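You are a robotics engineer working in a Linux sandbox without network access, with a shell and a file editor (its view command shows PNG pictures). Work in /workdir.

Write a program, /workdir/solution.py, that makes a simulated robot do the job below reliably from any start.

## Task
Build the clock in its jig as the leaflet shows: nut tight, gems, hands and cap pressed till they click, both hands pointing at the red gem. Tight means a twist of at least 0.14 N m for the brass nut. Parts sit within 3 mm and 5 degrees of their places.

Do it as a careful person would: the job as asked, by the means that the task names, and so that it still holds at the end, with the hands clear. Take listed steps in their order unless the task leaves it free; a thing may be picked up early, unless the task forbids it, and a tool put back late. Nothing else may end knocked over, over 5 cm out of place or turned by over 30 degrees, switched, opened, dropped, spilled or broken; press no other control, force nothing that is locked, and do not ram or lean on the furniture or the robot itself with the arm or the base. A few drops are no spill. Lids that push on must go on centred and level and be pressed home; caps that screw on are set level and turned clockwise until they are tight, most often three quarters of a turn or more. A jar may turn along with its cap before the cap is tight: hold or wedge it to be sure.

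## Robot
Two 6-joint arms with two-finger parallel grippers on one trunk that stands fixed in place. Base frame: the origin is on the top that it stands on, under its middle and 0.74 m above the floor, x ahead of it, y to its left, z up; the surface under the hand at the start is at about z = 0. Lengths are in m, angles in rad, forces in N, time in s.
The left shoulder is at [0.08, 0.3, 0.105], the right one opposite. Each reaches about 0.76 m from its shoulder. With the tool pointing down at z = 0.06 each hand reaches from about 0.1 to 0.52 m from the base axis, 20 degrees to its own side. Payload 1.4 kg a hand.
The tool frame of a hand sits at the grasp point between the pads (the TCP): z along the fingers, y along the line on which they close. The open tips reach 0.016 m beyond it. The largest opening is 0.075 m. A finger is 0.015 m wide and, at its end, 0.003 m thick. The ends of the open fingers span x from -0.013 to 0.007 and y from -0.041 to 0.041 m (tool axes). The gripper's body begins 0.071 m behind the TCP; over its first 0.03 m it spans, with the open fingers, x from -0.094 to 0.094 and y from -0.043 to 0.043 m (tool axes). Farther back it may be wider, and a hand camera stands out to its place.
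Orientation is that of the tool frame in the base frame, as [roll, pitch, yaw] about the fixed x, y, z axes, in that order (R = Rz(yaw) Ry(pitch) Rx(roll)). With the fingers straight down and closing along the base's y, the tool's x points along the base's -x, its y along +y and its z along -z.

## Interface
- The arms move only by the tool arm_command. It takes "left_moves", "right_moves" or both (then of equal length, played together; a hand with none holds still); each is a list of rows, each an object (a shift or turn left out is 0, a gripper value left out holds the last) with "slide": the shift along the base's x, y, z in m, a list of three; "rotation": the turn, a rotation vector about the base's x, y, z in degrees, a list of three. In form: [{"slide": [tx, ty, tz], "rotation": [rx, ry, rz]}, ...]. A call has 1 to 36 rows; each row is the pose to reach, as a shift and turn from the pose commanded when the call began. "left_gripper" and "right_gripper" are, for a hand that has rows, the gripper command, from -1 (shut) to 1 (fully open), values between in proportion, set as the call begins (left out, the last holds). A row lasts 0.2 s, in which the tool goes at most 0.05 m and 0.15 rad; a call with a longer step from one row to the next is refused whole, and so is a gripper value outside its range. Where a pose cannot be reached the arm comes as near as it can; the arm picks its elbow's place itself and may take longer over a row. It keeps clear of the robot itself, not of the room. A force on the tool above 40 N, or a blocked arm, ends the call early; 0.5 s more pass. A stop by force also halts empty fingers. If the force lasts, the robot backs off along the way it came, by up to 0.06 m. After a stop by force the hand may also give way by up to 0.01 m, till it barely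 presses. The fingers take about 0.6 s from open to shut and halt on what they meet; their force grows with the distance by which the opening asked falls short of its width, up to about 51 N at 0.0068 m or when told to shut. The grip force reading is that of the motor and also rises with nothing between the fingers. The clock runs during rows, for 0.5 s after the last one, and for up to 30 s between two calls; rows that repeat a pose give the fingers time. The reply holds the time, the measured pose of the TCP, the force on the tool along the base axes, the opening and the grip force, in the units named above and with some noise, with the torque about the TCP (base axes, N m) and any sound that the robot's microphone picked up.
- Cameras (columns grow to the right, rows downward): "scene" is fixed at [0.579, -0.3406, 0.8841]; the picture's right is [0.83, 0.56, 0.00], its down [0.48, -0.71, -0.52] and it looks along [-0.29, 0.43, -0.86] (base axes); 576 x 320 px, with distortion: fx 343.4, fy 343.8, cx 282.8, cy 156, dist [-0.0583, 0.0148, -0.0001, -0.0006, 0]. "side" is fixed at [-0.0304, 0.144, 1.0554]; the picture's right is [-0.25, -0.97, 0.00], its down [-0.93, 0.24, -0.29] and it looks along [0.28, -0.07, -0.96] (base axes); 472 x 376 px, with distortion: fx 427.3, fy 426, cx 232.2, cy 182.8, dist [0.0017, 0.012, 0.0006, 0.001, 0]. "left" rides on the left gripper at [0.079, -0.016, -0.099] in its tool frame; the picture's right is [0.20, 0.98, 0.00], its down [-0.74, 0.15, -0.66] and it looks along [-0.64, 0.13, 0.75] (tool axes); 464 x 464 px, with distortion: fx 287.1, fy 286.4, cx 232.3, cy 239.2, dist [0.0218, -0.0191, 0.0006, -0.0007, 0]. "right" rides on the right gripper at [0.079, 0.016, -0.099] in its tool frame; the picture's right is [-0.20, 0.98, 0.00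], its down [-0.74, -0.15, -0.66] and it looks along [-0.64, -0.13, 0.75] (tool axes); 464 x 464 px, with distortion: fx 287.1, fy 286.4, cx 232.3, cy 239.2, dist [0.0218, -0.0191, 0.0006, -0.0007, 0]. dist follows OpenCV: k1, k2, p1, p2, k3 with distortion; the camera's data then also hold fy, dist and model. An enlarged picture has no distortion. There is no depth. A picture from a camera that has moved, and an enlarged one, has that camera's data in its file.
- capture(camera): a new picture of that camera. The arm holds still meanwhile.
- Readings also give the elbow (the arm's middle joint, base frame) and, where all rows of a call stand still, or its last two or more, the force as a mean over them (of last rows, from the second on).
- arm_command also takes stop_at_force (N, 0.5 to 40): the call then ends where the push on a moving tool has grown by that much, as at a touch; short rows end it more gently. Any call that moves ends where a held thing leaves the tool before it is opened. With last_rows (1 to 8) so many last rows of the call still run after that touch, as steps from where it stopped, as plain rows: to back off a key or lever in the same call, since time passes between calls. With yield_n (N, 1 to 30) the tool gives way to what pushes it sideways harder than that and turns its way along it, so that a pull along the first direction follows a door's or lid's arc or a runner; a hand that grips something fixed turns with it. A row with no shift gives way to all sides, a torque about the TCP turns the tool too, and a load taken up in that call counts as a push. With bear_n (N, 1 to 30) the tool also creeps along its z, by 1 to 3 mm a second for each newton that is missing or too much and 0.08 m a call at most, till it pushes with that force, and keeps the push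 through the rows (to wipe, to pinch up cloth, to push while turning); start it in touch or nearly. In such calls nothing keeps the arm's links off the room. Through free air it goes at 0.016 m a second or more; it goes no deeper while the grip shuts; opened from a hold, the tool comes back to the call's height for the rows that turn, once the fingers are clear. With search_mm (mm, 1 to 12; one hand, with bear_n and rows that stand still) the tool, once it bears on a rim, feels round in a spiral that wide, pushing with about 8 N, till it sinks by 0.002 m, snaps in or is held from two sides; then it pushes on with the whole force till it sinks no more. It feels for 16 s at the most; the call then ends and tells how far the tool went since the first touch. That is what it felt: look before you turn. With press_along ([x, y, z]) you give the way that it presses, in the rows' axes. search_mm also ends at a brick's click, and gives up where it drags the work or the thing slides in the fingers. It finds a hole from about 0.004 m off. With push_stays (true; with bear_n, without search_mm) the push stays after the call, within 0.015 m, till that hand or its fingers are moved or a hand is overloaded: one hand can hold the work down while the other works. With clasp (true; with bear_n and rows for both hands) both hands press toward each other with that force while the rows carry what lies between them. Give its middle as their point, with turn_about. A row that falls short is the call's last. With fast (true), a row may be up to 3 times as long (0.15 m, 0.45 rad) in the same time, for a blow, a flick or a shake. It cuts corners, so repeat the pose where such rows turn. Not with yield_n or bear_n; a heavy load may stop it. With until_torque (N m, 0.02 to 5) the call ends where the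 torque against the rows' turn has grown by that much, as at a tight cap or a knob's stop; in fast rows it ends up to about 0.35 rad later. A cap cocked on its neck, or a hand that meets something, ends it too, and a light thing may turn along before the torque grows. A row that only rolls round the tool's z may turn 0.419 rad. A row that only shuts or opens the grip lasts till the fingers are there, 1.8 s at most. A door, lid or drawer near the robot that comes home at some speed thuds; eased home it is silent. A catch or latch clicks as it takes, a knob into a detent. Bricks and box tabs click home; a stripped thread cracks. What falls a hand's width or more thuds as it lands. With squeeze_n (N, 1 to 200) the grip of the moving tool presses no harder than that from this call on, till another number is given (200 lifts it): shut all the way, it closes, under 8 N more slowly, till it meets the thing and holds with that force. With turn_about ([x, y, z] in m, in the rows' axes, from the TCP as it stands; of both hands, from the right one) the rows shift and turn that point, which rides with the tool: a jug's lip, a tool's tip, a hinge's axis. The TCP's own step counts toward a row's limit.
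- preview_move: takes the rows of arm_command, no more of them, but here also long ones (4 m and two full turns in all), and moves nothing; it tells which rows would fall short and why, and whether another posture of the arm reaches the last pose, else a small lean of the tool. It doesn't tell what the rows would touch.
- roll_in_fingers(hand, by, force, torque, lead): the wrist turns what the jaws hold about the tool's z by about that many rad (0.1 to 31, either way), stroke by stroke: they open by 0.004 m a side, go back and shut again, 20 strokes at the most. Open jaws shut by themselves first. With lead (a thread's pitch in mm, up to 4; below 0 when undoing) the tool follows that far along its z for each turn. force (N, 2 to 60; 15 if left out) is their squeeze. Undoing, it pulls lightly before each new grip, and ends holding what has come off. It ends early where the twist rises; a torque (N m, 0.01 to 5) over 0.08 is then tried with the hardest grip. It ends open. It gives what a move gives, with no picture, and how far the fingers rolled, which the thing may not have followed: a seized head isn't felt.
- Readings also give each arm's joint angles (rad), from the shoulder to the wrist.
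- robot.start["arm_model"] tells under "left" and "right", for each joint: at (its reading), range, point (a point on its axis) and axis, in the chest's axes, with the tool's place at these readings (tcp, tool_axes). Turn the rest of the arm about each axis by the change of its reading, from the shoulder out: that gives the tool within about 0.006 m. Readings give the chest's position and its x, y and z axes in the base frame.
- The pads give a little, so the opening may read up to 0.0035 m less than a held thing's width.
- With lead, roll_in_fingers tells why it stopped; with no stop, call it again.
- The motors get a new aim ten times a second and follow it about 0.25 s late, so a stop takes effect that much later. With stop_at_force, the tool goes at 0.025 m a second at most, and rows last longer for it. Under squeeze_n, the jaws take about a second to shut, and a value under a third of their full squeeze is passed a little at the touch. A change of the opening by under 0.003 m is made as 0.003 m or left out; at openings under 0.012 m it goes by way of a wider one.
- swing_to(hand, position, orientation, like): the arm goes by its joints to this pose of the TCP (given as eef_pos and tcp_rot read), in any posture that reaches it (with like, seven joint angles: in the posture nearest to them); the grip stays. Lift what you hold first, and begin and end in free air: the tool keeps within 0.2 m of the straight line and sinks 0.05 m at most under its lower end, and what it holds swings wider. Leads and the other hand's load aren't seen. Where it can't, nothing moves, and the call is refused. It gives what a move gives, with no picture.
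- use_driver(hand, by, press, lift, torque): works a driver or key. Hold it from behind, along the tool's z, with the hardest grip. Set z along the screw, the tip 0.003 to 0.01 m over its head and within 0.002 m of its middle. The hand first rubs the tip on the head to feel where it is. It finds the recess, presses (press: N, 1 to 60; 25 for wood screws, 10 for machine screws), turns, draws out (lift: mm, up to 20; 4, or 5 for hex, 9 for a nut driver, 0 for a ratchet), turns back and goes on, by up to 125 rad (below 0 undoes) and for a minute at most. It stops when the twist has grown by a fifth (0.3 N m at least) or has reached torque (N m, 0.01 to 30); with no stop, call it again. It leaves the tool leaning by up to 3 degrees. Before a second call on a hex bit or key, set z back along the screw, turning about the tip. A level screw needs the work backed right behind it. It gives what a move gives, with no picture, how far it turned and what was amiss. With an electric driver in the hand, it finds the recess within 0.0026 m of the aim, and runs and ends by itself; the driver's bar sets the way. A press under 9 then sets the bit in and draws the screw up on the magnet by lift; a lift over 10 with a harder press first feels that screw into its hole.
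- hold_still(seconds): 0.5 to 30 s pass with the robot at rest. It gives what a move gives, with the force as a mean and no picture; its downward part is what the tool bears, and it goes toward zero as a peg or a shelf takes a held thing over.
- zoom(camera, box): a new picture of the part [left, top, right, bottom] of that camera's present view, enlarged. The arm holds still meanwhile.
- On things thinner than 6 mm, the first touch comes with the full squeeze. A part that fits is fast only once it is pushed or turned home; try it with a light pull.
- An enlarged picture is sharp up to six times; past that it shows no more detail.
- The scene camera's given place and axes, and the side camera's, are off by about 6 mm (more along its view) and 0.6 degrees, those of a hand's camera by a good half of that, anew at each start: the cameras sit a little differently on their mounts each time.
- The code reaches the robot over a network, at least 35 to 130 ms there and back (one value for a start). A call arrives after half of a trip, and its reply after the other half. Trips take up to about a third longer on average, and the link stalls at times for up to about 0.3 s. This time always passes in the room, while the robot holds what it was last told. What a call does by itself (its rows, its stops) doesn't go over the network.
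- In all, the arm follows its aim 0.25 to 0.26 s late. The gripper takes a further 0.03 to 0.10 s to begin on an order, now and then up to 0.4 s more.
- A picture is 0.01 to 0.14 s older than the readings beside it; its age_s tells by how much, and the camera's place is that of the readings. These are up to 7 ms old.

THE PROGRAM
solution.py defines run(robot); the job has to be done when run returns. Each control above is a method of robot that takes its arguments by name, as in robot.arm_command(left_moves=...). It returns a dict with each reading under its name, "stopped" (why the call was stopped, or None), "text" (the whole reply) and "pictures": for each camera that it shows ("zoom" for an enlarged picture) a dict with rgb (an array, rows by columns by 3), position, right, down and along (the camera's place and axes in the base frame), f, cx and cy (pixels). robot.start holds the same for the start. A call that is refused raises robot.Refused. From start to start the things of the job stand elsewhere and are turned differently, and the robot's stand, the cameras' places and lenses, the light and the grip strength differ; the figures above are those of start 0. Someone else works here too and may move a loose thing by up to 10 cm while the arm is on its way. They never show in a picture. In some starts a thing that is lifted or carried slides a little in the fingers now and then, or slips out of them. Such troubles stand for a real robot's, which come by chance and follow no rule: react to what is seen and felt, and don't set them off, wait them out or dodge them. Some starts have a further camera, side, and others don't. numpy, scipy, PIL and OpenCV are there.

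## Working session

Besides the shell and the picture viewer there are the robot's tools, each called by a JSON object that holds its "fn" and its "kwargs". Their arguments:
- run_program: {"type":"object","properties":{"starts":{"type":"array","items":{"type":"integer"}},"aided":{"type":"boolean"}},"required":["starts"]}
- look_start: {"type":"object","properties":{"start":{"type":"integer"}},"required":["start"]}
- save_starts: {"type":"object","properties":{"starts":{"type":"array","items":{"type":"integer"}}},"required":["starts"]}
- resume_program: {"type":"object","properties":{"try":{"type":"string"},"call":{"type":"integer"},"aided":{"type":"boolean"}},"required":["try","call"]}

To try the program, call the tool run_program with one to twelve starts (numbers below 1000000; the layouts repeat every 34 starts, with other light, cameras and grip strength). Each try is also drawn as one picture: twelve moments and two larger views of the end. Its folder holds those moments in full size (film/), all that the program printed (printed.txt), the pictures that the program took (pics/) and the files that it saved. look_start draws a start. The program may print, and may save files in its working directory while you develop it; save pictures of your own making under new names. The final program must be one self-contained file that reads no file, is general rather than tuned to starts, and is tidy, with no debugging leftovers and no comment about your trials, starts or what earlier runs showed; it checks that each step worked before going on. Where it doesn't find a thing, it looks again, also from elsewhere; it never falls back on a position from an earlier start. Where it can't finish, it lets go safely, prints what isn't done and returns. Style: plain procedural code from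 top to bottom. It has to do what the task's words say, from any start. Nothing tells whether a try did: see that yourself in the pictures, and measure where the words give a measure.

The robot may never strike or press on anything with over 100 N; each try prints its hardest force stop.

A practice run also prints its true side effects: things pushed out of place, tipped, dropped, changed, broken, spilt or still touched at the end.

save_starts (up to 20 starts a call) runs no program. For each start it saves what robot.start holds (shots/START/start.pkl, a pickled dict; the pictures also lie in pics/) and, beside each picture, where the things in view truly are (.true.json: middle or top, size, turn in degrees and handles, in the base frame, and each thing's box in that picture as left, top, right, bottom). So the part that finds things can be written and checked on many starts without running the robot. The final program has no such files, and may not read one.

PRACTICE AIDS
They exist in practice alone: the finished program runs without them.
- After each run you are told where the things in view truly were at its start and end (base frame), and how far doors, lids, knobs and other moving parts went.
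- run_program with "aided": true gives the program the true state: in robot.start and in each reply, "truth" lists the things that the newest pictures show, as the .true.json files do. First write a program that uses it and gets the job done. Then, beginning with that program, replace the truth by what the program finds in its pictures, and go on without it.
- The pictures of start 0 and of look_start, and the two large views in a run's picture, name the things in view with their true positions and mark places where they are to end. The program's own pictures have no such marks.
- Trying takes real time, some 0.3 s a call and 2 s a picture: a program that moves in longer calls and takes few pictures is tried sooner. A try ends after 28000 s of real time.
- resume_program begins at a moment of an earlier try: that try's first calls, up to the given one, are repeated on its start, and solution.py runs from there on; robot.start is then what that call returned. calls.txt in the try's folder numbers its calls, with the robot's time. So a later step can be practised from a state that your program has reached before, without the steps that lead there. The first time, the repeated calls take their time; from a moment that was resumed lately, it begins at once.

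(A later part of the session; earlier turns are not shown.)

```bash
cd /workdir; cat src/45_small.py src/50_search.py src/60_plan.py
```

```text
# ---------------------------------------------------------------- finding the small parts

GEMS = ("red gem", "blue gem", "green gem", "pink gem", "gem")  # the last is one whose colour does not show
POINTED = ("movement", "hour hand", "minute hand")
# Colour by which a part is first spotted, least and most square mm of it, tilts in degrees at which the part may rest.
SMALL = {
    "movement": ("label", 150, 1000, [0]),
    "rubber washer": ("rubber", 200, 700, [0]),
    "steel washer": ("steel", 100, 500, [0]),
    "hour hand": ("black", 150, 900, [0]),
    "minute hand": ("pale", 150, 900, [0]),
    "cap": ("purple", 12, 200, [0, 90, 125, 180]),
    **{kind: (kind.split()[0], 12, 300, [0, 31, 90, 118, 134, 180]) for kind in GEMS[:4]},
    "nut": ("brass", 130, 700, [0]),
    "gem": ("brass", 60, 400, [90, 118, 134, 180]),
}


def waist(kind):
    """The middle of the band by which the part is gripped, in its own frame."""
    return UP * {"movement": 25, "rubber washer": 2, "steel washer": 1}.get(kind, 4) * MM


def centre(thing):
    return placed(thing.T, waist(thing.kind))


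def floor_map():
    return height_map([thing for thing in things if thing.kind not in SMALL])


def waist_height(kind, rotation, floor):
    """How high the waist of the part is when it rests on the floor."""
    in_hole = kind in GEMS and rotation[2, 2] > 0.97 and floor > BOARD_TOP + MM
    return floor + rotation[2] @ waist(kind) - (0 if in_hole else np.min(corners_of(kind) @ rotation[2]))


def by_waist(kind, rotation, point):
    return pose(rotation, point - rotation @ waist(kind))


def ways_to_rest(view, kind, point, floors):
    """The poses in which the part may lie on the line of sight to the point."""
    under = height_at(floors, point + grid([5 * MM, 5 * MM, 0], 5 * MM))
    floor = float(np.median(under) if kind in GEMS + ("cap", "movement") else under.max())
    turns = [turn(UP * yaw * DEG) @ turn([0, tilt * DEG, 0]) for tilt in SMALL[kind][3]
             for yaw in range(0, 360, 8 if kind in POINTED else 20 if tilt % 180 else 360)]
    return [by_waist(kind, R, on_plane(view, project(view, point), waist_height(kind, R, floor))[0]) for R in turns]


def overlay(view, kind, starts, reach):
    """Slides a drawing of each start over the picture. For each: the share of it that its colours fill, and the pose there."""
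    middle, span = placed(starts[0], waist(kind)), np.linalg.norm(corners_of(kind) - waist(kind), axis=1).max()
    size = pixel_size(view, middle)
    zoom = size / max(span / 26, reach / 60)
    half, slide = int(1.3 * span / size * zoom) + 4, int(reach / size * zoom) + 1
    offsets = np.arange(-half - slide, half + slide + 1) / zoom
    pixels = (project(view, middle) + np.stack(np.meshgrid(offsets, offsets), -1)).astype(np.float32)
    rgb = cv2.remap(cv2.GaussianBlur(view.rgb, (0, 0), 0.4 / min(zoom, 1)), pixels, None, cv2.INTER_LINEAR, borderMode=cv2.BORDER_REPLICATE)
    counts = cv2.remap(open_pixels(view), pixels, None, cv2.INTER_NEAREST)
    colours = sorted({piece.colour for piece in SHAPES[kind]} - {None})
    likes = [likeness(rgb, colour, (11, 11)) for colour in colours]
    glare = np.clip(rgb.min(-1) - 2, -1, 0)
    votes = [np.clip(4 * (like - min(np.median(like * counts), 0.5)) - 1, glare, 1) * counts for like in likes]
    results = []
    for T in starts:
        drawing, anchor = np.zeros((2 * half + 1, 2 * half + 1), np.uint8), placed(T, waist(kind))
        from_above = (view.eye - anchor) @ T[:3, 2] > 0
        for piece in SHAPES[kind] if from_above else [piece for piece in SHAPES[kind][::-1] if piece.planes is not None]:
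            corners = ((project(view, placed(T, piece.points)) - project(view, anchor)) * zoom * 0.97 + half) * 16
            cv2.fillConvexPoly(drawing, cv2.convexHull(corners.astype(np.int32)), (colours + [None]).index(piece.colour) + 1, cv2.LINE_8, 4)
        total = 0
        for i, vote in enumerate(votes):
            region = (drawing == i + 1).astype(np.float32)
            ring = cv2.dilate(region, np.ones((5, 5), np.uint8)) - region
            total = total + cv2.matchTemplate(vote, region, cv2.TM_CCORR) - cv2.matchTemplate(np.maximum(vote, 0), ring, cv2.TM_CCORR)
        best = np.array(np.unravel_index(total.argmax(), total.shape)[::-1])
        results.append((total.max(), np.sum((drawing > 0) & (drawing <= len(colours))), shifted(T, view.T[:3, :2] @ (best - slide) * size / zoom)))
    area = np.mean([area for _, area, _ in results])
    return sorted(((total / area, T) for total, _, T in results), key=lambda entry: -entry[0])


def grounded(view, found, floors):
    """The found pose, slid along the line of sight onto the likeliest floor."""
    point, R = centre(found), found.T[:3, :3]
    doubt = 2 * MM + 10 * pixel_size(view, point)
    options = []
    for floor in np.unique(height_at(floors, point + grid([0.024, 0.024, 0], 3 * MM))):
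        moved = on_plane(view, project(view, point), waist_height(found.kind, R, floor))[0]
        over = np.any(height_at(floors, moved + grid([3 * MM, 3 * MM, 0], 3 * MM)) == floor)
        options.append((((moved[2] - point[2]) / doubt) ** 2 + 12 * (not over) - min(floor, 0.05) / (6 * MM), moved))
    return by_waist(found.kind, R, min(options, key=lambda option: option[0])[1])


def fit_small(view, kind, T, slack, reach, axes=np.eye(3), expected=None, size_doubt=0.01):
    """Fits the part about its waist. The score tells how well its colours fill its outline."""
    offset = pose(None, waist(kind))
    shape = [Record(colour=piece.colour, points=piece.points - waist(kind),
                    planes=None if piece.planes is None else piece.planes @ offset) for piece in SHAPES[kind]]
    found = fit([view], shape, T @ offset, slack, reach, axes, 200, None if expected is None else expected @ offset, size_doubt)
    found.T, found.kind = found.T @ inverse(offset), kind
    found.score = overlay(view, kind, [found.T], 0)[0][0]
    return found


def gem_colour(view, T):
    """The kind of the gem at T by the colour of as much of its dome as shows."""
    dome = np.concatenate([circle(r * MM, z * MM) for r, z in ((7.1, 9.6), (6.2, 11.4), (4.6, 13), (2, 13.4))])
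    points = placed(T, dome[~blocked(placed(inverse(T), view.eye), dome, SHAPES["gem"], -0.05 * MM)])
    points = points[in_sight(view, points)]
    if len(points) < 4:
        return "gem"
    rgb = sample(view, project(view, points)[None])
    shares = [likeness(rgb, colour).mean() for colour in ("red", "blue", "green", "pink")]
    return GEMS[int(np.argmax(shares + [0.25]))]


def locate(view, kind, starts, reach, floors):
    """The best fit of a resting part that lies within reach of one of these poses, or None. sunk: how far under its floor it seems."""
    ranked = overlay(view, kind, starts, reach)
    if ranked[0][0] < 0.12:
        return None
    sharp = pixel_size(view, starts[0][:3, 3]) < 0.35 * MM
    tilt = 4 * DEG if sharp and kind not in POINTED else 0.5 * DEG
    slack = [tilt, tilt, 10 * DEG] + [4 * MM if sharp else 1 * MM] * 3
    found = max((fit_small(view, kind, T, slack, (2.2 if kind in POINTED else 1.5) * MM, size_doubt=0.005) for _, T in ranked[:3 if sharp else 1]),
                key=lambda found: found.quality + found.score)
    resting = grounded(view, found, floors)
    slack = [0.3 * tilt, 0.3 * tilt, 10 * DEG, 8 * MM, 8 * MM, (2.5 if sharp else 1) * MM]
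    found = fit_small(view, kind, found.T if sharp else resting, slack, 1.2 * MM, expected=resting, size_doubt=0.01 if sharp else 0.025)
    found.sunk = (resting - found.T)[2] @ [*waist(kind), 1]
    if kind in GEMS:
        found.kind = gem_colour(view, found.T)
    least = 0.25 if kind in GEMS[:4] + ("cap",) else 0.45
    return found if found.quality > least and found.score > 0.15 and share_in_sight(view, SHAPES[kind], found.T) > (0.5 if sharp else 0.7) else None


def noted_near(view, point, radius):
    """Whether a part is already noted close to the line of sight to the point."""
    ray = unit(point - view.eye)
    return any(np.linalg.norm(np.cross(placed(thing.T, piece.points.mean(0)) - view.eye, ray)) < radius
               for thing in things if thing.kind in SMALL for piece in SHAPES[thing.kind])


def find_small(views, fallen=()):
    """Notes the parts that the views show, going by the clearest sightings first. Only the fallen kinds are sought on the clock."""
    floors = floor_map()
    seeds = [(kind == "gem", pixel_size(view, seed) / unit(view.eye - seed)[2], view, kind, seed) for view in views
             for kind, (colour, least, most, _) in SMALL.items() if kind in GEMS or not all_of(kind)
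             for seed in patches(view, colour, 0.016, least, most) if pixel_size(view, seed) < 1.15 * MM]
    for _, _, view, kind, seed in sorted(seeds, key=lambda entry: entry[:2]):
        highest = 0.05 if kind in fallen else 0.02
        if kind not in GEMS and all_of(kind) or height_at(floors, seed) > highest or noted_near(view, seed, 11 * MM):
            continue
        found = locate(view, kind, ways_to_rest(view, kind, seed, floors), 0.036 if kind in POINTED else 0.007, floors)
        if found and found.T[2, 3] < highest + 0.015 and not noted_near(view, centre(found), 9 * MM):
            note(found.kind, shifted(found.T, found.sunk * UP))


# ---------------------------------------------------------------- looking round

surveyed = []
fallen = set()


def look_from_above(hand, point, aside=0.0):
    T = viewpoint(hand, point, room_around(things), aside=aside)
    if T is None:
        return None
    park(partner(hand))
    travel(hand, T)
    return take(hand)


def search(kinds, near, seen=(), within=1.0):
    """Looks over the table, nearest to a point first, till one more thing of these kinds is noted."""
    spots = [0.28, the("base").T[1, 3], 0] + grid([0.24, 0.44, 0], 0.04)
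    spots[:, 2] = height_at(floor_map(), spots)
    spots = spots[(spots[:, 2] < 0.05) & (np.linalg.norm((spots - near)[:, :2], axis=1) < within)]
    views, known = list(seen), len(loose(*kinds))
    while len(loose(*kinds)) == known:
        for view in views:
            sight = spots - view.eye
            spots = spots[~(in_sight(view, spots, 8 * MM) & (np.linalg.norm(sight, axis=1) < 0.31) & (unit(sight) @ view.T[:3, 2] > 0.8))]
        if not len(spots):
            return False
        spots = spots[np.argsort(np.linalg.norm((spots - near)[:, :2], axis=1))]
        spot, spots = spots[0], spots[1:]
        hand = min(HANDS, key=lambda hand: abs(np.linalg.norm(spot - ARM_BASE[hand]) - 0.25))
        views = list(filter(None, [look_from_above(hand, spot)]))
        for kind in set(kinds) & set(LARGE):
            find_large(views, kind, LEVEL)
        find_small(views, set(kinds) & fallen)
        log("search", kinds, spot / MM, len(views), [(thing.kind, where(thing.T)) for thing in loose(*kinds)])
    return True


def survey():
    """Calibrates both arms and their cameras, and notes where everything lies."""
    for hand in HANDS:
        mount_given[hand] = inverse(read_pose[hand]) @ camera_pose(robot.start["pictures"][hand])
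        first = view_of(hand, robot.start["pictures"][hand])
        lenses[hand] = Record(K=first.K, dist=first.dist, size=np.array(first.rgb.shape[1::-1]))
        follow(hand, [shifted(tool(hand), [-0.03, 0, 0.15 - tool(hand)[2, 3]])], gap=FULL_GAP)
    views = []
    for hand, bearings in (("right", (-10, 30, 70)), ("left", (-70, -30, 10, 50))):
        for bearing in np.array(bearings) * DEG:
            travel(hand, pose(hand_turn(bearing, 3 * DEG), placed(level(ARM_BASE[hand], bearing), [0.21, 0, 0.175])))
            views.append(take(hand))
        own = views[-len(bearings):]
        learn_colour_cast(own)
        find_fingers([refreshed(view) for view in own])
        if hand == "right":
            park(hand)
    for kind in ("base", "tray", "dial"):
        find_large([refreshed(view) for view in views], kind, ROUGH)
    base = the("base").T[:3, 3]
    dial = the("dial").T[:3, 3] if all_of("dial") else base + [0.04, 0.27, 0.03]
    tray = the("tray").T[:3, 3] + TRAY_TOP * UP if all_of("tray") else base + [-0.04, -0.23, 0]
    board = base + [0.12, -0.24, BOARD_TOP]
    for hand, point, aside in (("left", dial, 50), ("left", dial, -40), ("left", base + BASE_TOP * UP, 50), ("left", base + BASE_TOP * UP, -50),
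                               ("left", tray, 0), ("left", board, 0), ("right", base + BASE_TOP * UP, 0), ("right", tray, -50),
                               ("right", tray, 50), ("right", board, 0), ("right", board + [-0.09, -0.13, 0], 0)):
        views += filter(None, [look_from_above(hand, point, aside * DEG)])
    take_bearings(views, (0.03, 6 * MM))
    for kind, near in (("dial", dial), ("tray", tray), ("board", board)):
        if not all_of(kind):
            find_large(views[7:], kind, LEVEL)
    take_bearings(views, (3 * MM,))
    for kind, near in (("dial", dial), ("tray", tray), ("board", board)):
        if not all_of(kind):
            search([kind], near)
    the("base").fixed = True
    find_small(views)
    log("survey", [(thing.kind, where(thing.T)) for thing in things])
    surveyed.extend(views)


# ---------------------------------------------------------------- choosing grasps

# Width between the pads, and how high over the part's underside the finger tips end, in mm; the squeeze in N.
GRIPS = {"movement": (8, 19, 200), "rubber washer": (24, -2.5, 7), "steel washer": (22, -2.5, 20), "nut": (22, 1, 200),
         "hour hand": (14, 1.2, 200), "minute hand": (14, 1.2, 200), "cap": (13, 1.2, 200), **dict.fromkeys(GEMS, (16, 1.7, 200))}
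HOVER = 0.022


def width_of(kind):
    return GRIPS[kind][0] * MM


def open_gap(kind):
    return width_of(kind) + (14 if kind == "movement" else 9) * MM


def grasp(kind, azimuth, lean, higher):
    """A pose of the tool in the part's frame."""
    R = hand_turn(azimuth, lean)
    across, depth = 0.0, 3.5 * MM
    if abs(lean) < 38 * DEG:
        across = np.clip(8 * np.sin(lean), -3, 3) * MM
        depth = (waist(kind)[2] - GRIPS[kind][1] * MM - (6.25 * MM - abs(across)) * abs(np.sin(lean))) / np.cos(lean)
    return pose(R, waist(kind) - R @ [0.25 * MM + across, 0, 0.016 - depth + higher])


def strain(hand, T, rise, margin):
    """How awkward it is to hold T and to rise from it; infinite where the joints have less than margin left."""
    (q, low), (_, high) = joints_for(hand, T), joints_for(hand, shifted(T, rise * UP))
    room = min(low, high)
    reach = np.linalg.norm((T[:3, 3] - ARM_BASE[hand])[:2])
    return np.inf if room < margin else 2 * max(0.3 - room, 0) + 0.06 * abs(q[5]) + 0.15 * abs(q[4]) + 7 * max(reach - 0.44, 0)


def ways_to_pick(thing, room):
    """Yields the grasps that can be reached, the easiest first."""
    kind, T = thing.kind, thing.T
    if kind not in POINTED:
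        T = pose(turn(UP * np.arctan2(T[1, 2], T[0, 2])) @ turn([0, tilt_of(T), 0]), T[:3, 3])
    ways = []
    for azimuth in (-15, 0, 15, 165, 180, 195) if "hand" in kind else range(0, 360, 15):
        for lean in range(-180, 180, 5):
            R = T[:3, :3] @ hand_turn(azimuth * DEG, lean * DEG)
            if R[2, 2] < -np.cos(41 * DEG) and abs(R[2, 1]) < 0.2:
                G = T @ grasp(kind, azimuth * DEG, lean * DEG, 0)
                for hand in HANDS:
                    cost = strain(hand, G, HOVER, 0.06) + abs(lean) * DEG + 0.3 * np.arccos(-R[2, 2]) + 3 * abs(R[2, 1])
                    if np.linalg.norm((tool(hand) - G)[:3, 3]) < 0.05:
                        cost += 0.4 * np.linalg.norm(difference(tool(hand), G)[:3]) - 0.4
                    cost += 0.5 * sum(pick.hand == hand and np.linalg.norm(difference(pick.T, G) * [1, 1, 1, 20, 20, 20]) < 0.5 for pick in thing.tried)
                    ways += [(cost + 0.4 * higher, hand, azimuth, lean, higher) for higher in (0, 1, 2, 3) if cost < np.inf]
    for cost, hand, azimuth, lean, higher in sorted(ways):
        G = T @ grasp(kind, azimuth * DEG, lean * DEG, higher * MM)
        if fits(room, G, open_gap(kind)):
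            yield Record(cost=cost, hand=hand, T=G, inside=inverse(G) @ T, lean=lean * DEG, key=(hand, lean, azimuth * (kind in POINTED)))


def way_to_set(hand, kind, inside, step, room, margin):
    """The easiest pose of the tool that puts the held part in one of the step's free seats, or None."""
    ways = []
    for seat in step.seats:
        for spin in [0] if kind in POINTED else range(0, 360, 10):
            spun = seat @ level((0, 0, 0), spin * DEG)
            T = step.host.T @ spun @ inverse(inside)
            ways.append(Record(cost=strain(hand, T, step.entry + 0.012, margin), seat=seat, spun=spun, T=T))
    for way in sorted(ways, key=lambda way: way.cost):
        if way.cost < np.inf and fits(room, shifted(way.T, (step.drop + 4 * MM) * UP), open_gap(kind)):
            return way
    return None


def free_spots(thing):
    """Free places on the table that both arms reach, the best first."""
    spots = [0.29, 0.0, 0] + grid([0.15, 0.3, 0], 0.01)
    taken = height_map(all_but(thing), 0.07 if thing.kind in POINTED else 0.04)
    spots = spots[height_at(taken, spots) == 0]
    left, right = (np.linalg.norm(spots - ARM_BASE[hand], axis=1) for hand in HANDS)
    spots, chosen = spots[np.argsort(np.maximum(left, right - 0.04))], []
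    for spot in spots:
        if len(chosen) < 6 and all(np.linalg.norm(spot - rest) > 0.04 for rest in chosen):
            chosen.append(spot)
    return chosen


def way_to_lay(hand, kind, inside, spots, room, margin):
    """A pose of the tool that lays the held part on the table, as upright as can be and handy for the left arm."""
    ways = []
    for rank, spot in enumerate(spots):
        for heading in bearing_of(hand, spot) + np.arange(-105, 106, 15) * DEG:
            for lean in np.arange(-35, 41, 5) * DEG:
                R = hand_turn(heading, lean) @ inside[:3, :3]
                cost = 2 * tilt_of(R) + 0.3 * abs(lean) + 0.04 * rank
                if kind in POINTED:
                    cost += 8 * tilt_of(R) + 0.6 * abs(wrap(yaw_of(R) - bearing_of("left", spot)))
                ways.append((cost, spot, R))
    best = None
    for cost, spot, R in sorted(ways, key=lambda way: way[0]):
        if best and cost > best.cost:
            break
        T = by_waist(kind, R, spot + UP * waist_height(kind, R, 0.0)) @ inverse(inside)
        cost += strain(hand, T, HOVER, margin)
        if cost < (best.cost if best else np.inf) and fits(room, shifted(T, (3 if "washer" in kind else 1) * MM * UP), open_gap(kind)):
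            best = Record(cost=cost, T=T)
    return best


def plan(thing, step):
    """A grasp that takes the part straight to a seat, else one that lays it handier on the table, else None."""
    room = room_around(all_but(thing))
    picks, best, endings = [], None, {}
    for pick in ways_to_pick(thing, room):
        if best and pick.cost > best.total:
            break
        picks.append(pick)
        if abs(pick.lean) < 33 * DEG and thing.kind != "gem":
            if pick.key not in endings:
                endings[pick.key] = way_to_set(pick.hand, thing.kind, pick.inside, step, room, 0.08)
            pick.total, pick.direct = pick.cost + (endings[pick.key].cost if endings[pick.key] else np.inf), True
            if pick.total < (best.total if best else np.inf):
                best = pick
    if best and best.total < 1.6:
        return best
    spots, tried = free_spots(thing), set()
    for pick in picks:
        if pick.key not in tried and len(tried) < 6:
            tried.add(pick.key)
            laying = way_to_lay(pick.hand, thing.kind, pick.inside, spots, room, 0.06)
            if laying and 1.0 + 0.5 * (pick.cost + laying.cost) < (best.total if best else np.inf):
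                best = Record(**{**vars(pick), "total": 1.0 + 0.5 * (pick.cost + laying.cost), "direct": False})
    return best
```

```bash
cd /workdir; cat src/70_handle.py src/72_install.py
```

```text
# ---------------------------------------------------------------- picking up and laying down

STILL = [np.zeros(6)]
holding = {hand: None for hand in HANDS}


def gap_of(hand):
    return reading[hand + "_finger_gap"]


def set_gap(hand, gap, squeeze=200):
    return command(hand, STILL * 3, gap=gap, squeeze_n=squeeze)


def rise(hand, height):
    """Goes straight up, as far as the arm can."""
    while height > 0 and joints_for(hand, shifted(tool(hand), height * UP))[1] < -0.1:
        height -= 5 * MM
    follow(hand, [shifted(tool(hand), height * UP)], 0.012)


def span_of(kind):
    """The middle of the part in its own frame, and how far it reaches from there."""
    corners = corners_of(kind)
    middle = (corners.min(0) + corners.max(0)) / 2
    return middle, np.linalg.norm(corners - middle, axis=1).max()


def inspect(hand, thing):
    """Takes a close look at a resting part. Returns whether it is there."""
    (middle, span), floors = span_of(thing.kind), floor_map()
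    for reach in (0.013, 0.026):
        view = close_up(hand, placed(thing.T, middle), span + reach + 0.003)
        for kind in dict.fromkeys([thing.kind, *GEMS] if thing.kind in GEMS else [thing.kind]):
            found = locate(view, kind, ways_to_rest(view, kind, centre(thing), floors), reach, floors)
            if found and found.kind == "gem":
                found.kind = thing.kind
            if found and found.kind not in (kind, thing.kind):
                found = locate(view, found.kind, ways_to_rest(view, found.kind, centre(found), floors), 0.004, floors)
            twins = [twin for twin in all_but(thing) if found and twin.kind in GEMS and np.linalg.norm(centre(twin) - centre(found)) < 0.011]
            if found and found.quality > 0.4 and not any(twin.fixed for twin in twins):
                log("inspect", hand, found.kind, found.T, "q", found.quality, "s", found.score, "moved", (centre(found) - centre(thing)) / MM, "sunk", found.sunk / MM)
                trim[hand] += found.sunk
                thing.T, thing.kind = shifted(found.T, found.sunk * UP), found.kind
                for twin in twins:
                    forget(twin)
                return True
        log("inspect failed", thing.kind, found and (found.quality, found.score))
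    return False


def look_for(thing, within):
    """Looks round the place where a part has gone from."""
    forget(thing)
    search([thing.kind, "gem"] if thing.kind in GEMS else [thing.kind], centre(thing), within=within)


def look_for_fallen(thing):
    fallen.update([thing.kind, "gem"] if thing.kind in GEMS else [thing.kind])
    look_for(thing, 0.15)


def reach_for(hand, T):
    miss = difference(T, tool(hand))
    if np.linalg.norm(miss[3:]) > 0.015 or np.linalg.norm(miss[:3]) > 12 * DEG:
        park(partner(hand))
        travel(hand, T, holding[hand])
    settle(hand, T, 4 * MM, 4 * MM)


def pick_up(thing, pick, step):
    """Grips and lifts the part. Returns how it is held, or None where it isn't as it was thought to be."""
    kind = thing.kind
    for _ in range(4):
        hand = pick.hand
        log("plan", kind, thing.T, hand, pick.T, "lean", pick.lean / DEG, "direct", pick.direct, pick.total)
        if opening[hand] != open_gap(kind):
            set_gap(hand, open_gap(kind))
        reach_for(hand, shifted(pick.T, HOVER * UP))
        if not inspect(hand, thing):
            look_for(thing, 0.12)
            return None
        pick = plan(thing, step)
        if thing.kind != kind or pick is None:
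            return None
        miss = difference(shifted(pick.T, HOVER * UP), tool(hand))
        if pick.hand == hand and np.linalg.norm(miss[3:]) < 9 * MM and np.linalg.norm(miss[:3]) < 12 * DEG:
            break
    else:
        return None
    settle(hand, shifted(pick.T, 0.012 * UP), 2 * MM, 5 * MM)
    if not settle(hand, pick.T, 1.6 * MM, 0.9 * MM):
        rise(hand, HOVER)
        return None
    inside = inverse(tool(hand)) @ thing.T
    set_gap(hand, 0.0, GRIPS[kind][2])
    log("gap", gap_of(hand) / MM, dm(difference(pick.T, tool(hand))))
    if not -3.8 * MM < gap_of(hand) - width_of(kind) < 1.5 * MM:
        set_gap(hand, open_gap(kind))
        rise(hand, HOVER)
        return None
    squared = turn_onto(inside[:3, 2], inside[:3, 2] * [1, 0, 1]) @ inside[:3, :3]
    holding[hand] = Record(hand=hand, thing=thing, direct=pick.direct, inside=by_waist(kind, squared, placed(inside, waist(kind)) * [1, 0, 1]))
    rise(hand, HOVER)
    shown = gem_colour(check_grip(holding[hand]), thing.T) if kind in GEMS else kind
    if shown not in (kind, "gem"):
        log("COLOUR", kind, shown)
        thing.kind, holding[hand].direct = shown, False
    return holding[hand]


def still_held(held):
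    return gap_of(held.hand) > width_of(held.thing.kind) - 4.5 * MM


def check_grip(held):
    """Looks how the part sits in the fingers now, and returns that view."""
    hand, kind = held.hand, held.thing.kind
    if not still_held(held):
        raise Trouble(f"the {kind} slipped out of the fingers")
    middle, span = span_of(kind)
    view = close_up(hand, placed(tool(hand) @ held.inside, middle), span + 0.008)
    expected = view.tool @ by_waist(kind, held.inside[:3, :3], placed(held.inside, waist(kind)) * [1, 0, 1])
    slack = [1 * DEG, 3 * DEG, 5 * DEG if kind in POINTED else 1 * DEG, 1.5 * MM, 0.15 * MM, 2 * MM]
    found = fit_small(view, kind, expected, slack, 1.2 * MM, view.tool[:3, :3])
    if found.quality < 0.5 or np.linalg.norm(centre(found) - placed(expected, waist(kind))) > 1.5 * MM:
        starts = [by_waist(kind, turn(view.tool[:3, 1] * tip * DEG) @ expected[:3, :3], placed(expected, waist(kind)) + view.tool[:3, :3] @ [x * MM, 0, z * MM])
                  for tip, x, z in ((0, -2.5, 0), (0, 2.5, 0), (0, 0, 2.5), (0, 0, -2.5), (-10, 0, 0), (10, 0, 0), (-22, 0, 0), (22, 0, 0))]
        starts += [T for _, T in overlay(view, kind, [expected] + starts[4:], 6 * MM)[:2]]
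        others = [fit_small(view, kind, T, slack, 1.5 * MM, view.tool[:3, :3], expected) for T in starts]
        found = max([found] + others, key=lambda found: found.quality + 0.2 * found.score - 12 * np.linalg.norm(centre(found) - placed(expected, waist(kind))))
    log("in hand", kind, "q", found.quality, "s", found.score, dm(difference(inverse(view.tool) @ found.T, held.inside)), placed(inverse(view.tool) @ found.T, waist(kind)) / MM)
    if found.quality > 0.35:
        held.inside = inverse(view.tool) @ found.T
    held.thing.T = view.tool @ held.inside
    return view


def let_go(held, height=HOVER):
    held.thing.T = tool(held.hand) @ held.inside
    holding[held.hand] = None
    set_gap(held.hand, open_gap(held.thing.kind))
    rise(held.hand, height)


def lay_down(held):
    """Lays the part on the table."""
    hand, thing = held.hand, held.thing
    room = room_around(all_but(thing))
    way = way_to_lay(hand, thing.kind, held.inside, free_spots(thing), room, 0.02)
    if way is None:
        raise Trouble(f"there is no room to lay the {thing.kind} down")
    log("lay", way.T, way.T @ held.inside)
    reach_for(hand, shifted(way.T, HOVER * UP))
    check_grip(held)
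    lowest = min(clearance(room.fine, placed(way.T, points)) for points in (placed(held.inside, corners_of(thing.kind)), gripper_points(width_of(thing.kind))[0]))
    settle(hand, shifted(way.T, -lowest * UP), 4 * MM, 1 * MM)
    let_go(held)
    if not inspect(hand, thing):
        look_for(thing, 0.12)


def fetch(kind, step):
    """Finds a part of this kind and takes it so that it can go straight to a seat, laying it over if need be."""
    kinds = [kind, "gem"] if kind in GEMS else [kind]
    for _ in range(8):
        if not loose(*kinds) and not search(kinds, the("base").T[:3, 3] + [-0.12, -0.05, 0], surveyed if kind == "movement" else ()):
            raise Trouble(f"no {kind} was found")
        plans = [(pick, thing) for thing in loose(*kinds) if (pick := plan(thing, step))]
        if not plans:
            raise Trouble(f"the {kind} lies where it cannot be gripped")
        pick, thing = min(plans, key=lambda entry: entry[0].total + 5 * (entry[1].kind != kind))
        try:
            held = pick_up(thing, pick, step)
        finally:
            thing.tried.append(pick)
        if held and held.direct:
            return held
        if held:
            lay_down(held)
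    raise Trouble(f"the {kind} could not be gripped")


def recover(keep):
    """After a mishap: lifts the hands, lays down what they hold unless it is to be kept, and looks for what fell."""
    for hand in HANDS:
        held = holding[hand]
        if held and not still_held(held):
            holding[hand], held.thing.T = None, tool(hand) @ held.inside
            set_gap(hand, open_gap(held.thing.kind))
        if tool(hand)[2, 3] < 0.11:
            rise(hand, 0.03)
        if held and not holding[hand]:
            look_for_fallen(held.thing)
        elif held and not keep:
            lay_down(held)


# ---------------------------------------------------------------- setting parts in

PUSH, SEARCH, TRIES, OVER_PIN = 28, 6, 5, 0.083
# The gap between the finger tips for pressing on a part, and the height of its top, in mm.
TOPS = {"rubber washer": (13, 4), "steel washer": (13, 2), "hour hand": (6, 8), "minute hand": (6, 8), "cap": (0, 12), **dict.fromkeys(GEMS, (0, 13.2))}


def move_jig(change):
    for thing in things:
        if thing.fixed:
            thing.T = change @ thing.T


def check_host(hand, host, least=0.2):
    """Takes the place of the base or the dial anew, as this hand's camera sees it from where it is."""
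    view, shape = take(hand), SHAPES[host.kind]
    slack = [0.7 * DEG, 0.7 * DEG, 2 * DEG, 4 * MM, 4 * MM, 2.5 * MM]
    found = fit([view], shape, host.T, slack, 4 * MM)
    if found.quality < 0.5 or np.linalg.norm((found.T - host.T)[:3, 3]) > 3 * MM:
        starts = match(view, shape, [shifted(host.T, z * MM * UP) for z in (-4, 0, 4)], grid([0.014, 0.014, 0], 2 * MM), 2 * MM)
        found = max([found] + [fit([view], shape, T, slack, 2.5 * MM, expected=host.T) for _, T in starts[:2]], key=lambda found: found.quality)
    log("host", host.kind, "q", found.quality, dm(difference(found.T, host.T)))
    if found.quality < least:
        raise Trouble(f"the {hand} camera does not show the {host.kind}")
    if host.fixed:
        move_jig(found.T @ inverse(host.T))
    host.T = found.T


def seat_of(step, height=0.0):
    return step.host.T @ step.spun @ pose(None, UP * height)


def offset_from_seat(held, step):
    return placed(inverse(seat_of(step)), (tool(held.hand) @ held.inside)[:3, 3])


def line_up(held, step):
    """Brings the part right over its seat, looking at both before each move."""
    for _ in range(4):
        check_host(held.hand, step.host)
        check_grip(held)
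        if held.thing.kind not in POINTED:
            step.spun = step.spun @ level((0, 0, 0), yaw_of(inverse(seat_of(step)) @ held.thing.T))
        off, askew = offset_from_seat(held, step), np.linalg.norm(difference(held.thing.T, seat_of(step))[:3])
        log("off", off / MM, askew / DEG)
        lined_up = np.hypot(*off[:2]) < 3.5 * MM and askew < 3 * DEG
        settle(held.hand, seat_of(step, step.entry + (3 if lined_up else 8) * MM) @ inverse(held.inside), (0.9 if lined_up else 1.8) * MM, 2 * MM)
        log("settled", offset_from_seat(held, step) / MM)
        if lined_up:
            return
    raise Trouble(f"the {held.thing.kind} could not be lined up")


def press(hand, force, search=None, rows=10):
    """Bears down, with a search after feeling round for a way in."""
    options = {"search_mm": search} if search else {}
    command(hand, STILL * (4 if search else rows), bear_n=force, press_along=[0, 0, -1], **options)


def sink_to(held, step, height, force):
    """Lets the part down till it bears, feeling for the way if it does so too high."""
    for search in (None, None, SEARCH, None):
        press(held.hand, force, search)
        log("sunk to", offset_from_seat(held, step) / MM, reading[held.hand + "_contact_force"])
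        if not still_held(held):
            break
        if offset_from_seat(held, step)[2] < height + 3.5 * MM:
            return
    raise Trouble(f"the {held.thing.kind} does not go down to its seat")


def clicked():
    return any("snap" in sound or "click" in sound for sound in sounds)


def lower_movement(held, step):
    sink_to(held, step, 0.0, 6)


def lower_washer(held, step):
    """Threads the washer on the shaft as far as the top of the thread, from where it slides down by itself."""
    follow(held.hand, [seat_of(step, step.drop) @ inverse(held.inside)], 0.005)
    check_grip(held)
    log("washer at", offset_from_seat(held, step) / MM)
    if np.hypot(*offset_from_seat(held, step)[:2]) > 4.5 * MM:
        raise Trouble(f"the {held.thing.kind} does not go over the shaft")


def lower_nut(held, step):
    follow(held.hand, [seat_of(step, 0.014) @ inverse(held.inside)], 0.004)
    sink_to(held, step, step.drop, 3)


def press_in(held, step):
    """Presses the part till it clicks, feeling for the hole if it doesn't. One that is in without a click is left there."""
    hand = held.hand
    sink_to(held, step, 3 * MM, 5)
    for search in (None, SEARCH, None):
        press(hand, PUSH, search)
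        log("pressed to", offset_from_seat(held, step) / MM, reading[hand + "_contact_force"])
        press(hand, 1, rows=5)
        log("relaxed to", offset_from_seat(held, step) / MM, reading[hand + "_contact_force"])
        if clicked():
            return
    check_host(hand, step.host)
    check_grip(held)
    log("no click at", offset_from_seat(held, step) / MM)
    if np.linalg.norm(offset_from_seat(held, step) / [1.7 * MM, 1.7 * MM, 5 * MM]) > 1:
        rise(hand, 5 * MM)
        if not clicked():
            raise Trouble(f"the {held.thing.kind} does not find its way in")
        press(hand, 1)


def press_on_top(held, step, force):
    """Pushes the part down with the finger tips, which straddle the shaft where that stands out."""
    hand, (gap, top) = held.hand, TOPS[held.thing.kind]
    R = tool(hand)[:3, :3]
    lowest = [np.clip(-60 * R[2, 0], -5, 5) * MM, 0, 0.016]
    set_gap(hand, gap * MM)
    for height, allowed in ((0.018, 2 * MM), (0.008, 0.8 * MM)):
        settle(hand, pose(R, seat_of(step, top * MM + height)[:3, 3] - R @ lowest), allowed, 2 * MM)
    press(hand, force)
    log("pressed on top", placed(inverse(seat_of(step)), placed(tool(hand), lowest)) / MM, reading[hand + "_contact_force"])
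    press(hand, 1, rows=5)
    rise(hand, 0.03)
    set_gap(hand, open_gap(held.thing.kind))


def lies_home(held, step):
    """Looks whether the part lies level on its seat, or nearly."""
    kind = held.thing.kind
    check_host(held.hand, step.host)
    view = close_up(held.hand, seat_of(step)[:3, 3], span_of(kind)[1] + 0.02)
    found = max((fit_small(view, kind, seat_of(step, height), [5 * DEG] * 3 + [2 * MM, 2 * MM, 3 * MM], 2 * MM) for height in (0, 4 * MM)),
                key=lambda found: found.quality)
    lies = inverse(seat_of(step)) @ found.T
    log("lies", kind, lies, found.quality, found.score)
    turned = kind in POINTED and abs(yaw_of(lies)) > 5 * DEG
    return found.quality > 0.45 and np.linalg.norm(lies[:3, 3]) < 5.5 * MM and tilt_of(lies) < 6 * DEG and not turned


def washer_is_down(held, step):
    if lies_home(held, step):
        return True
    press_on_top(held, step, 3)
    return lies_home(held, step)


def nut_is_on(held, step):
    """Feels for the nut on the thread."""
    hand = held.hand
    settle(hand, seat_of(step, step.drop) @ inverse(held.inside), 2 * MM, 2 * MM)
    set_gap(hand, 0.0, 10)
    there = still_held(held)
    set_gap(hand, open_gap("nut"))
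    rise(hand, 0.035)
    return there


def has_clicked(held, step):
    for _ in range(2):
        if not clicked() and lies_home(held, step):
            press_on_top(held, step, PUSH)
    log("placed", lies_home(held, step))
    return clicked()


def set_in(held, step):
    """Takes the part to its seat, lets go and checks it. One that slips out over the seat may have dropped into it."""
    hand, thing = held.hand, held.thing
    way = way_to_set(hand, thing.kind, held.inside, step, room_around(all_but(thing)), 0.01)
    if way is None:
        raise Trouble(f"the {thing.kind} cannot reach its seat as it is held")
    step.spun = way.spun
    sounds.clear()
    reach_for(hand, shifted(way.T, (step.entry + 0.010) * UP))
    try:
        line_up(held, step)
        step.lower(held, step)
    except Trouble as trouble:
        log("TROUBLE in set_in", trouble, still_held(held))
        if still_held(held) and not clicked():
            raise
    let_go(held, max(OVER_PIN - placed(tool(hand), 0.016 * UP)[2], 0.0))
    thing.T = step.host.T @ way.seat
    if not step.is_home(held, step):
        look_for_fallen(thing)
        raise Trouble(f"the {thing.kind} is not home")
    thing.T, thing.fixed = step.host.T @ way.seat, True


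def install(kind, step):
    """Sets a part of this kind in a free seat of the step, and tries again where that fails."""
    for attempt in range(TRIES):
        try:
            if attempt:
                recover(keep=attempt % 2 == 1)
            return set_in(holding["left"] or holding["right"] or fetch(kind, step), step)
        except Trouble as trouble:
            print(f"{kind}: {trouble}")
            log("TROUBLE", kind, trouble)
    raise Trouble(f"the {kind} could not be set in")
```

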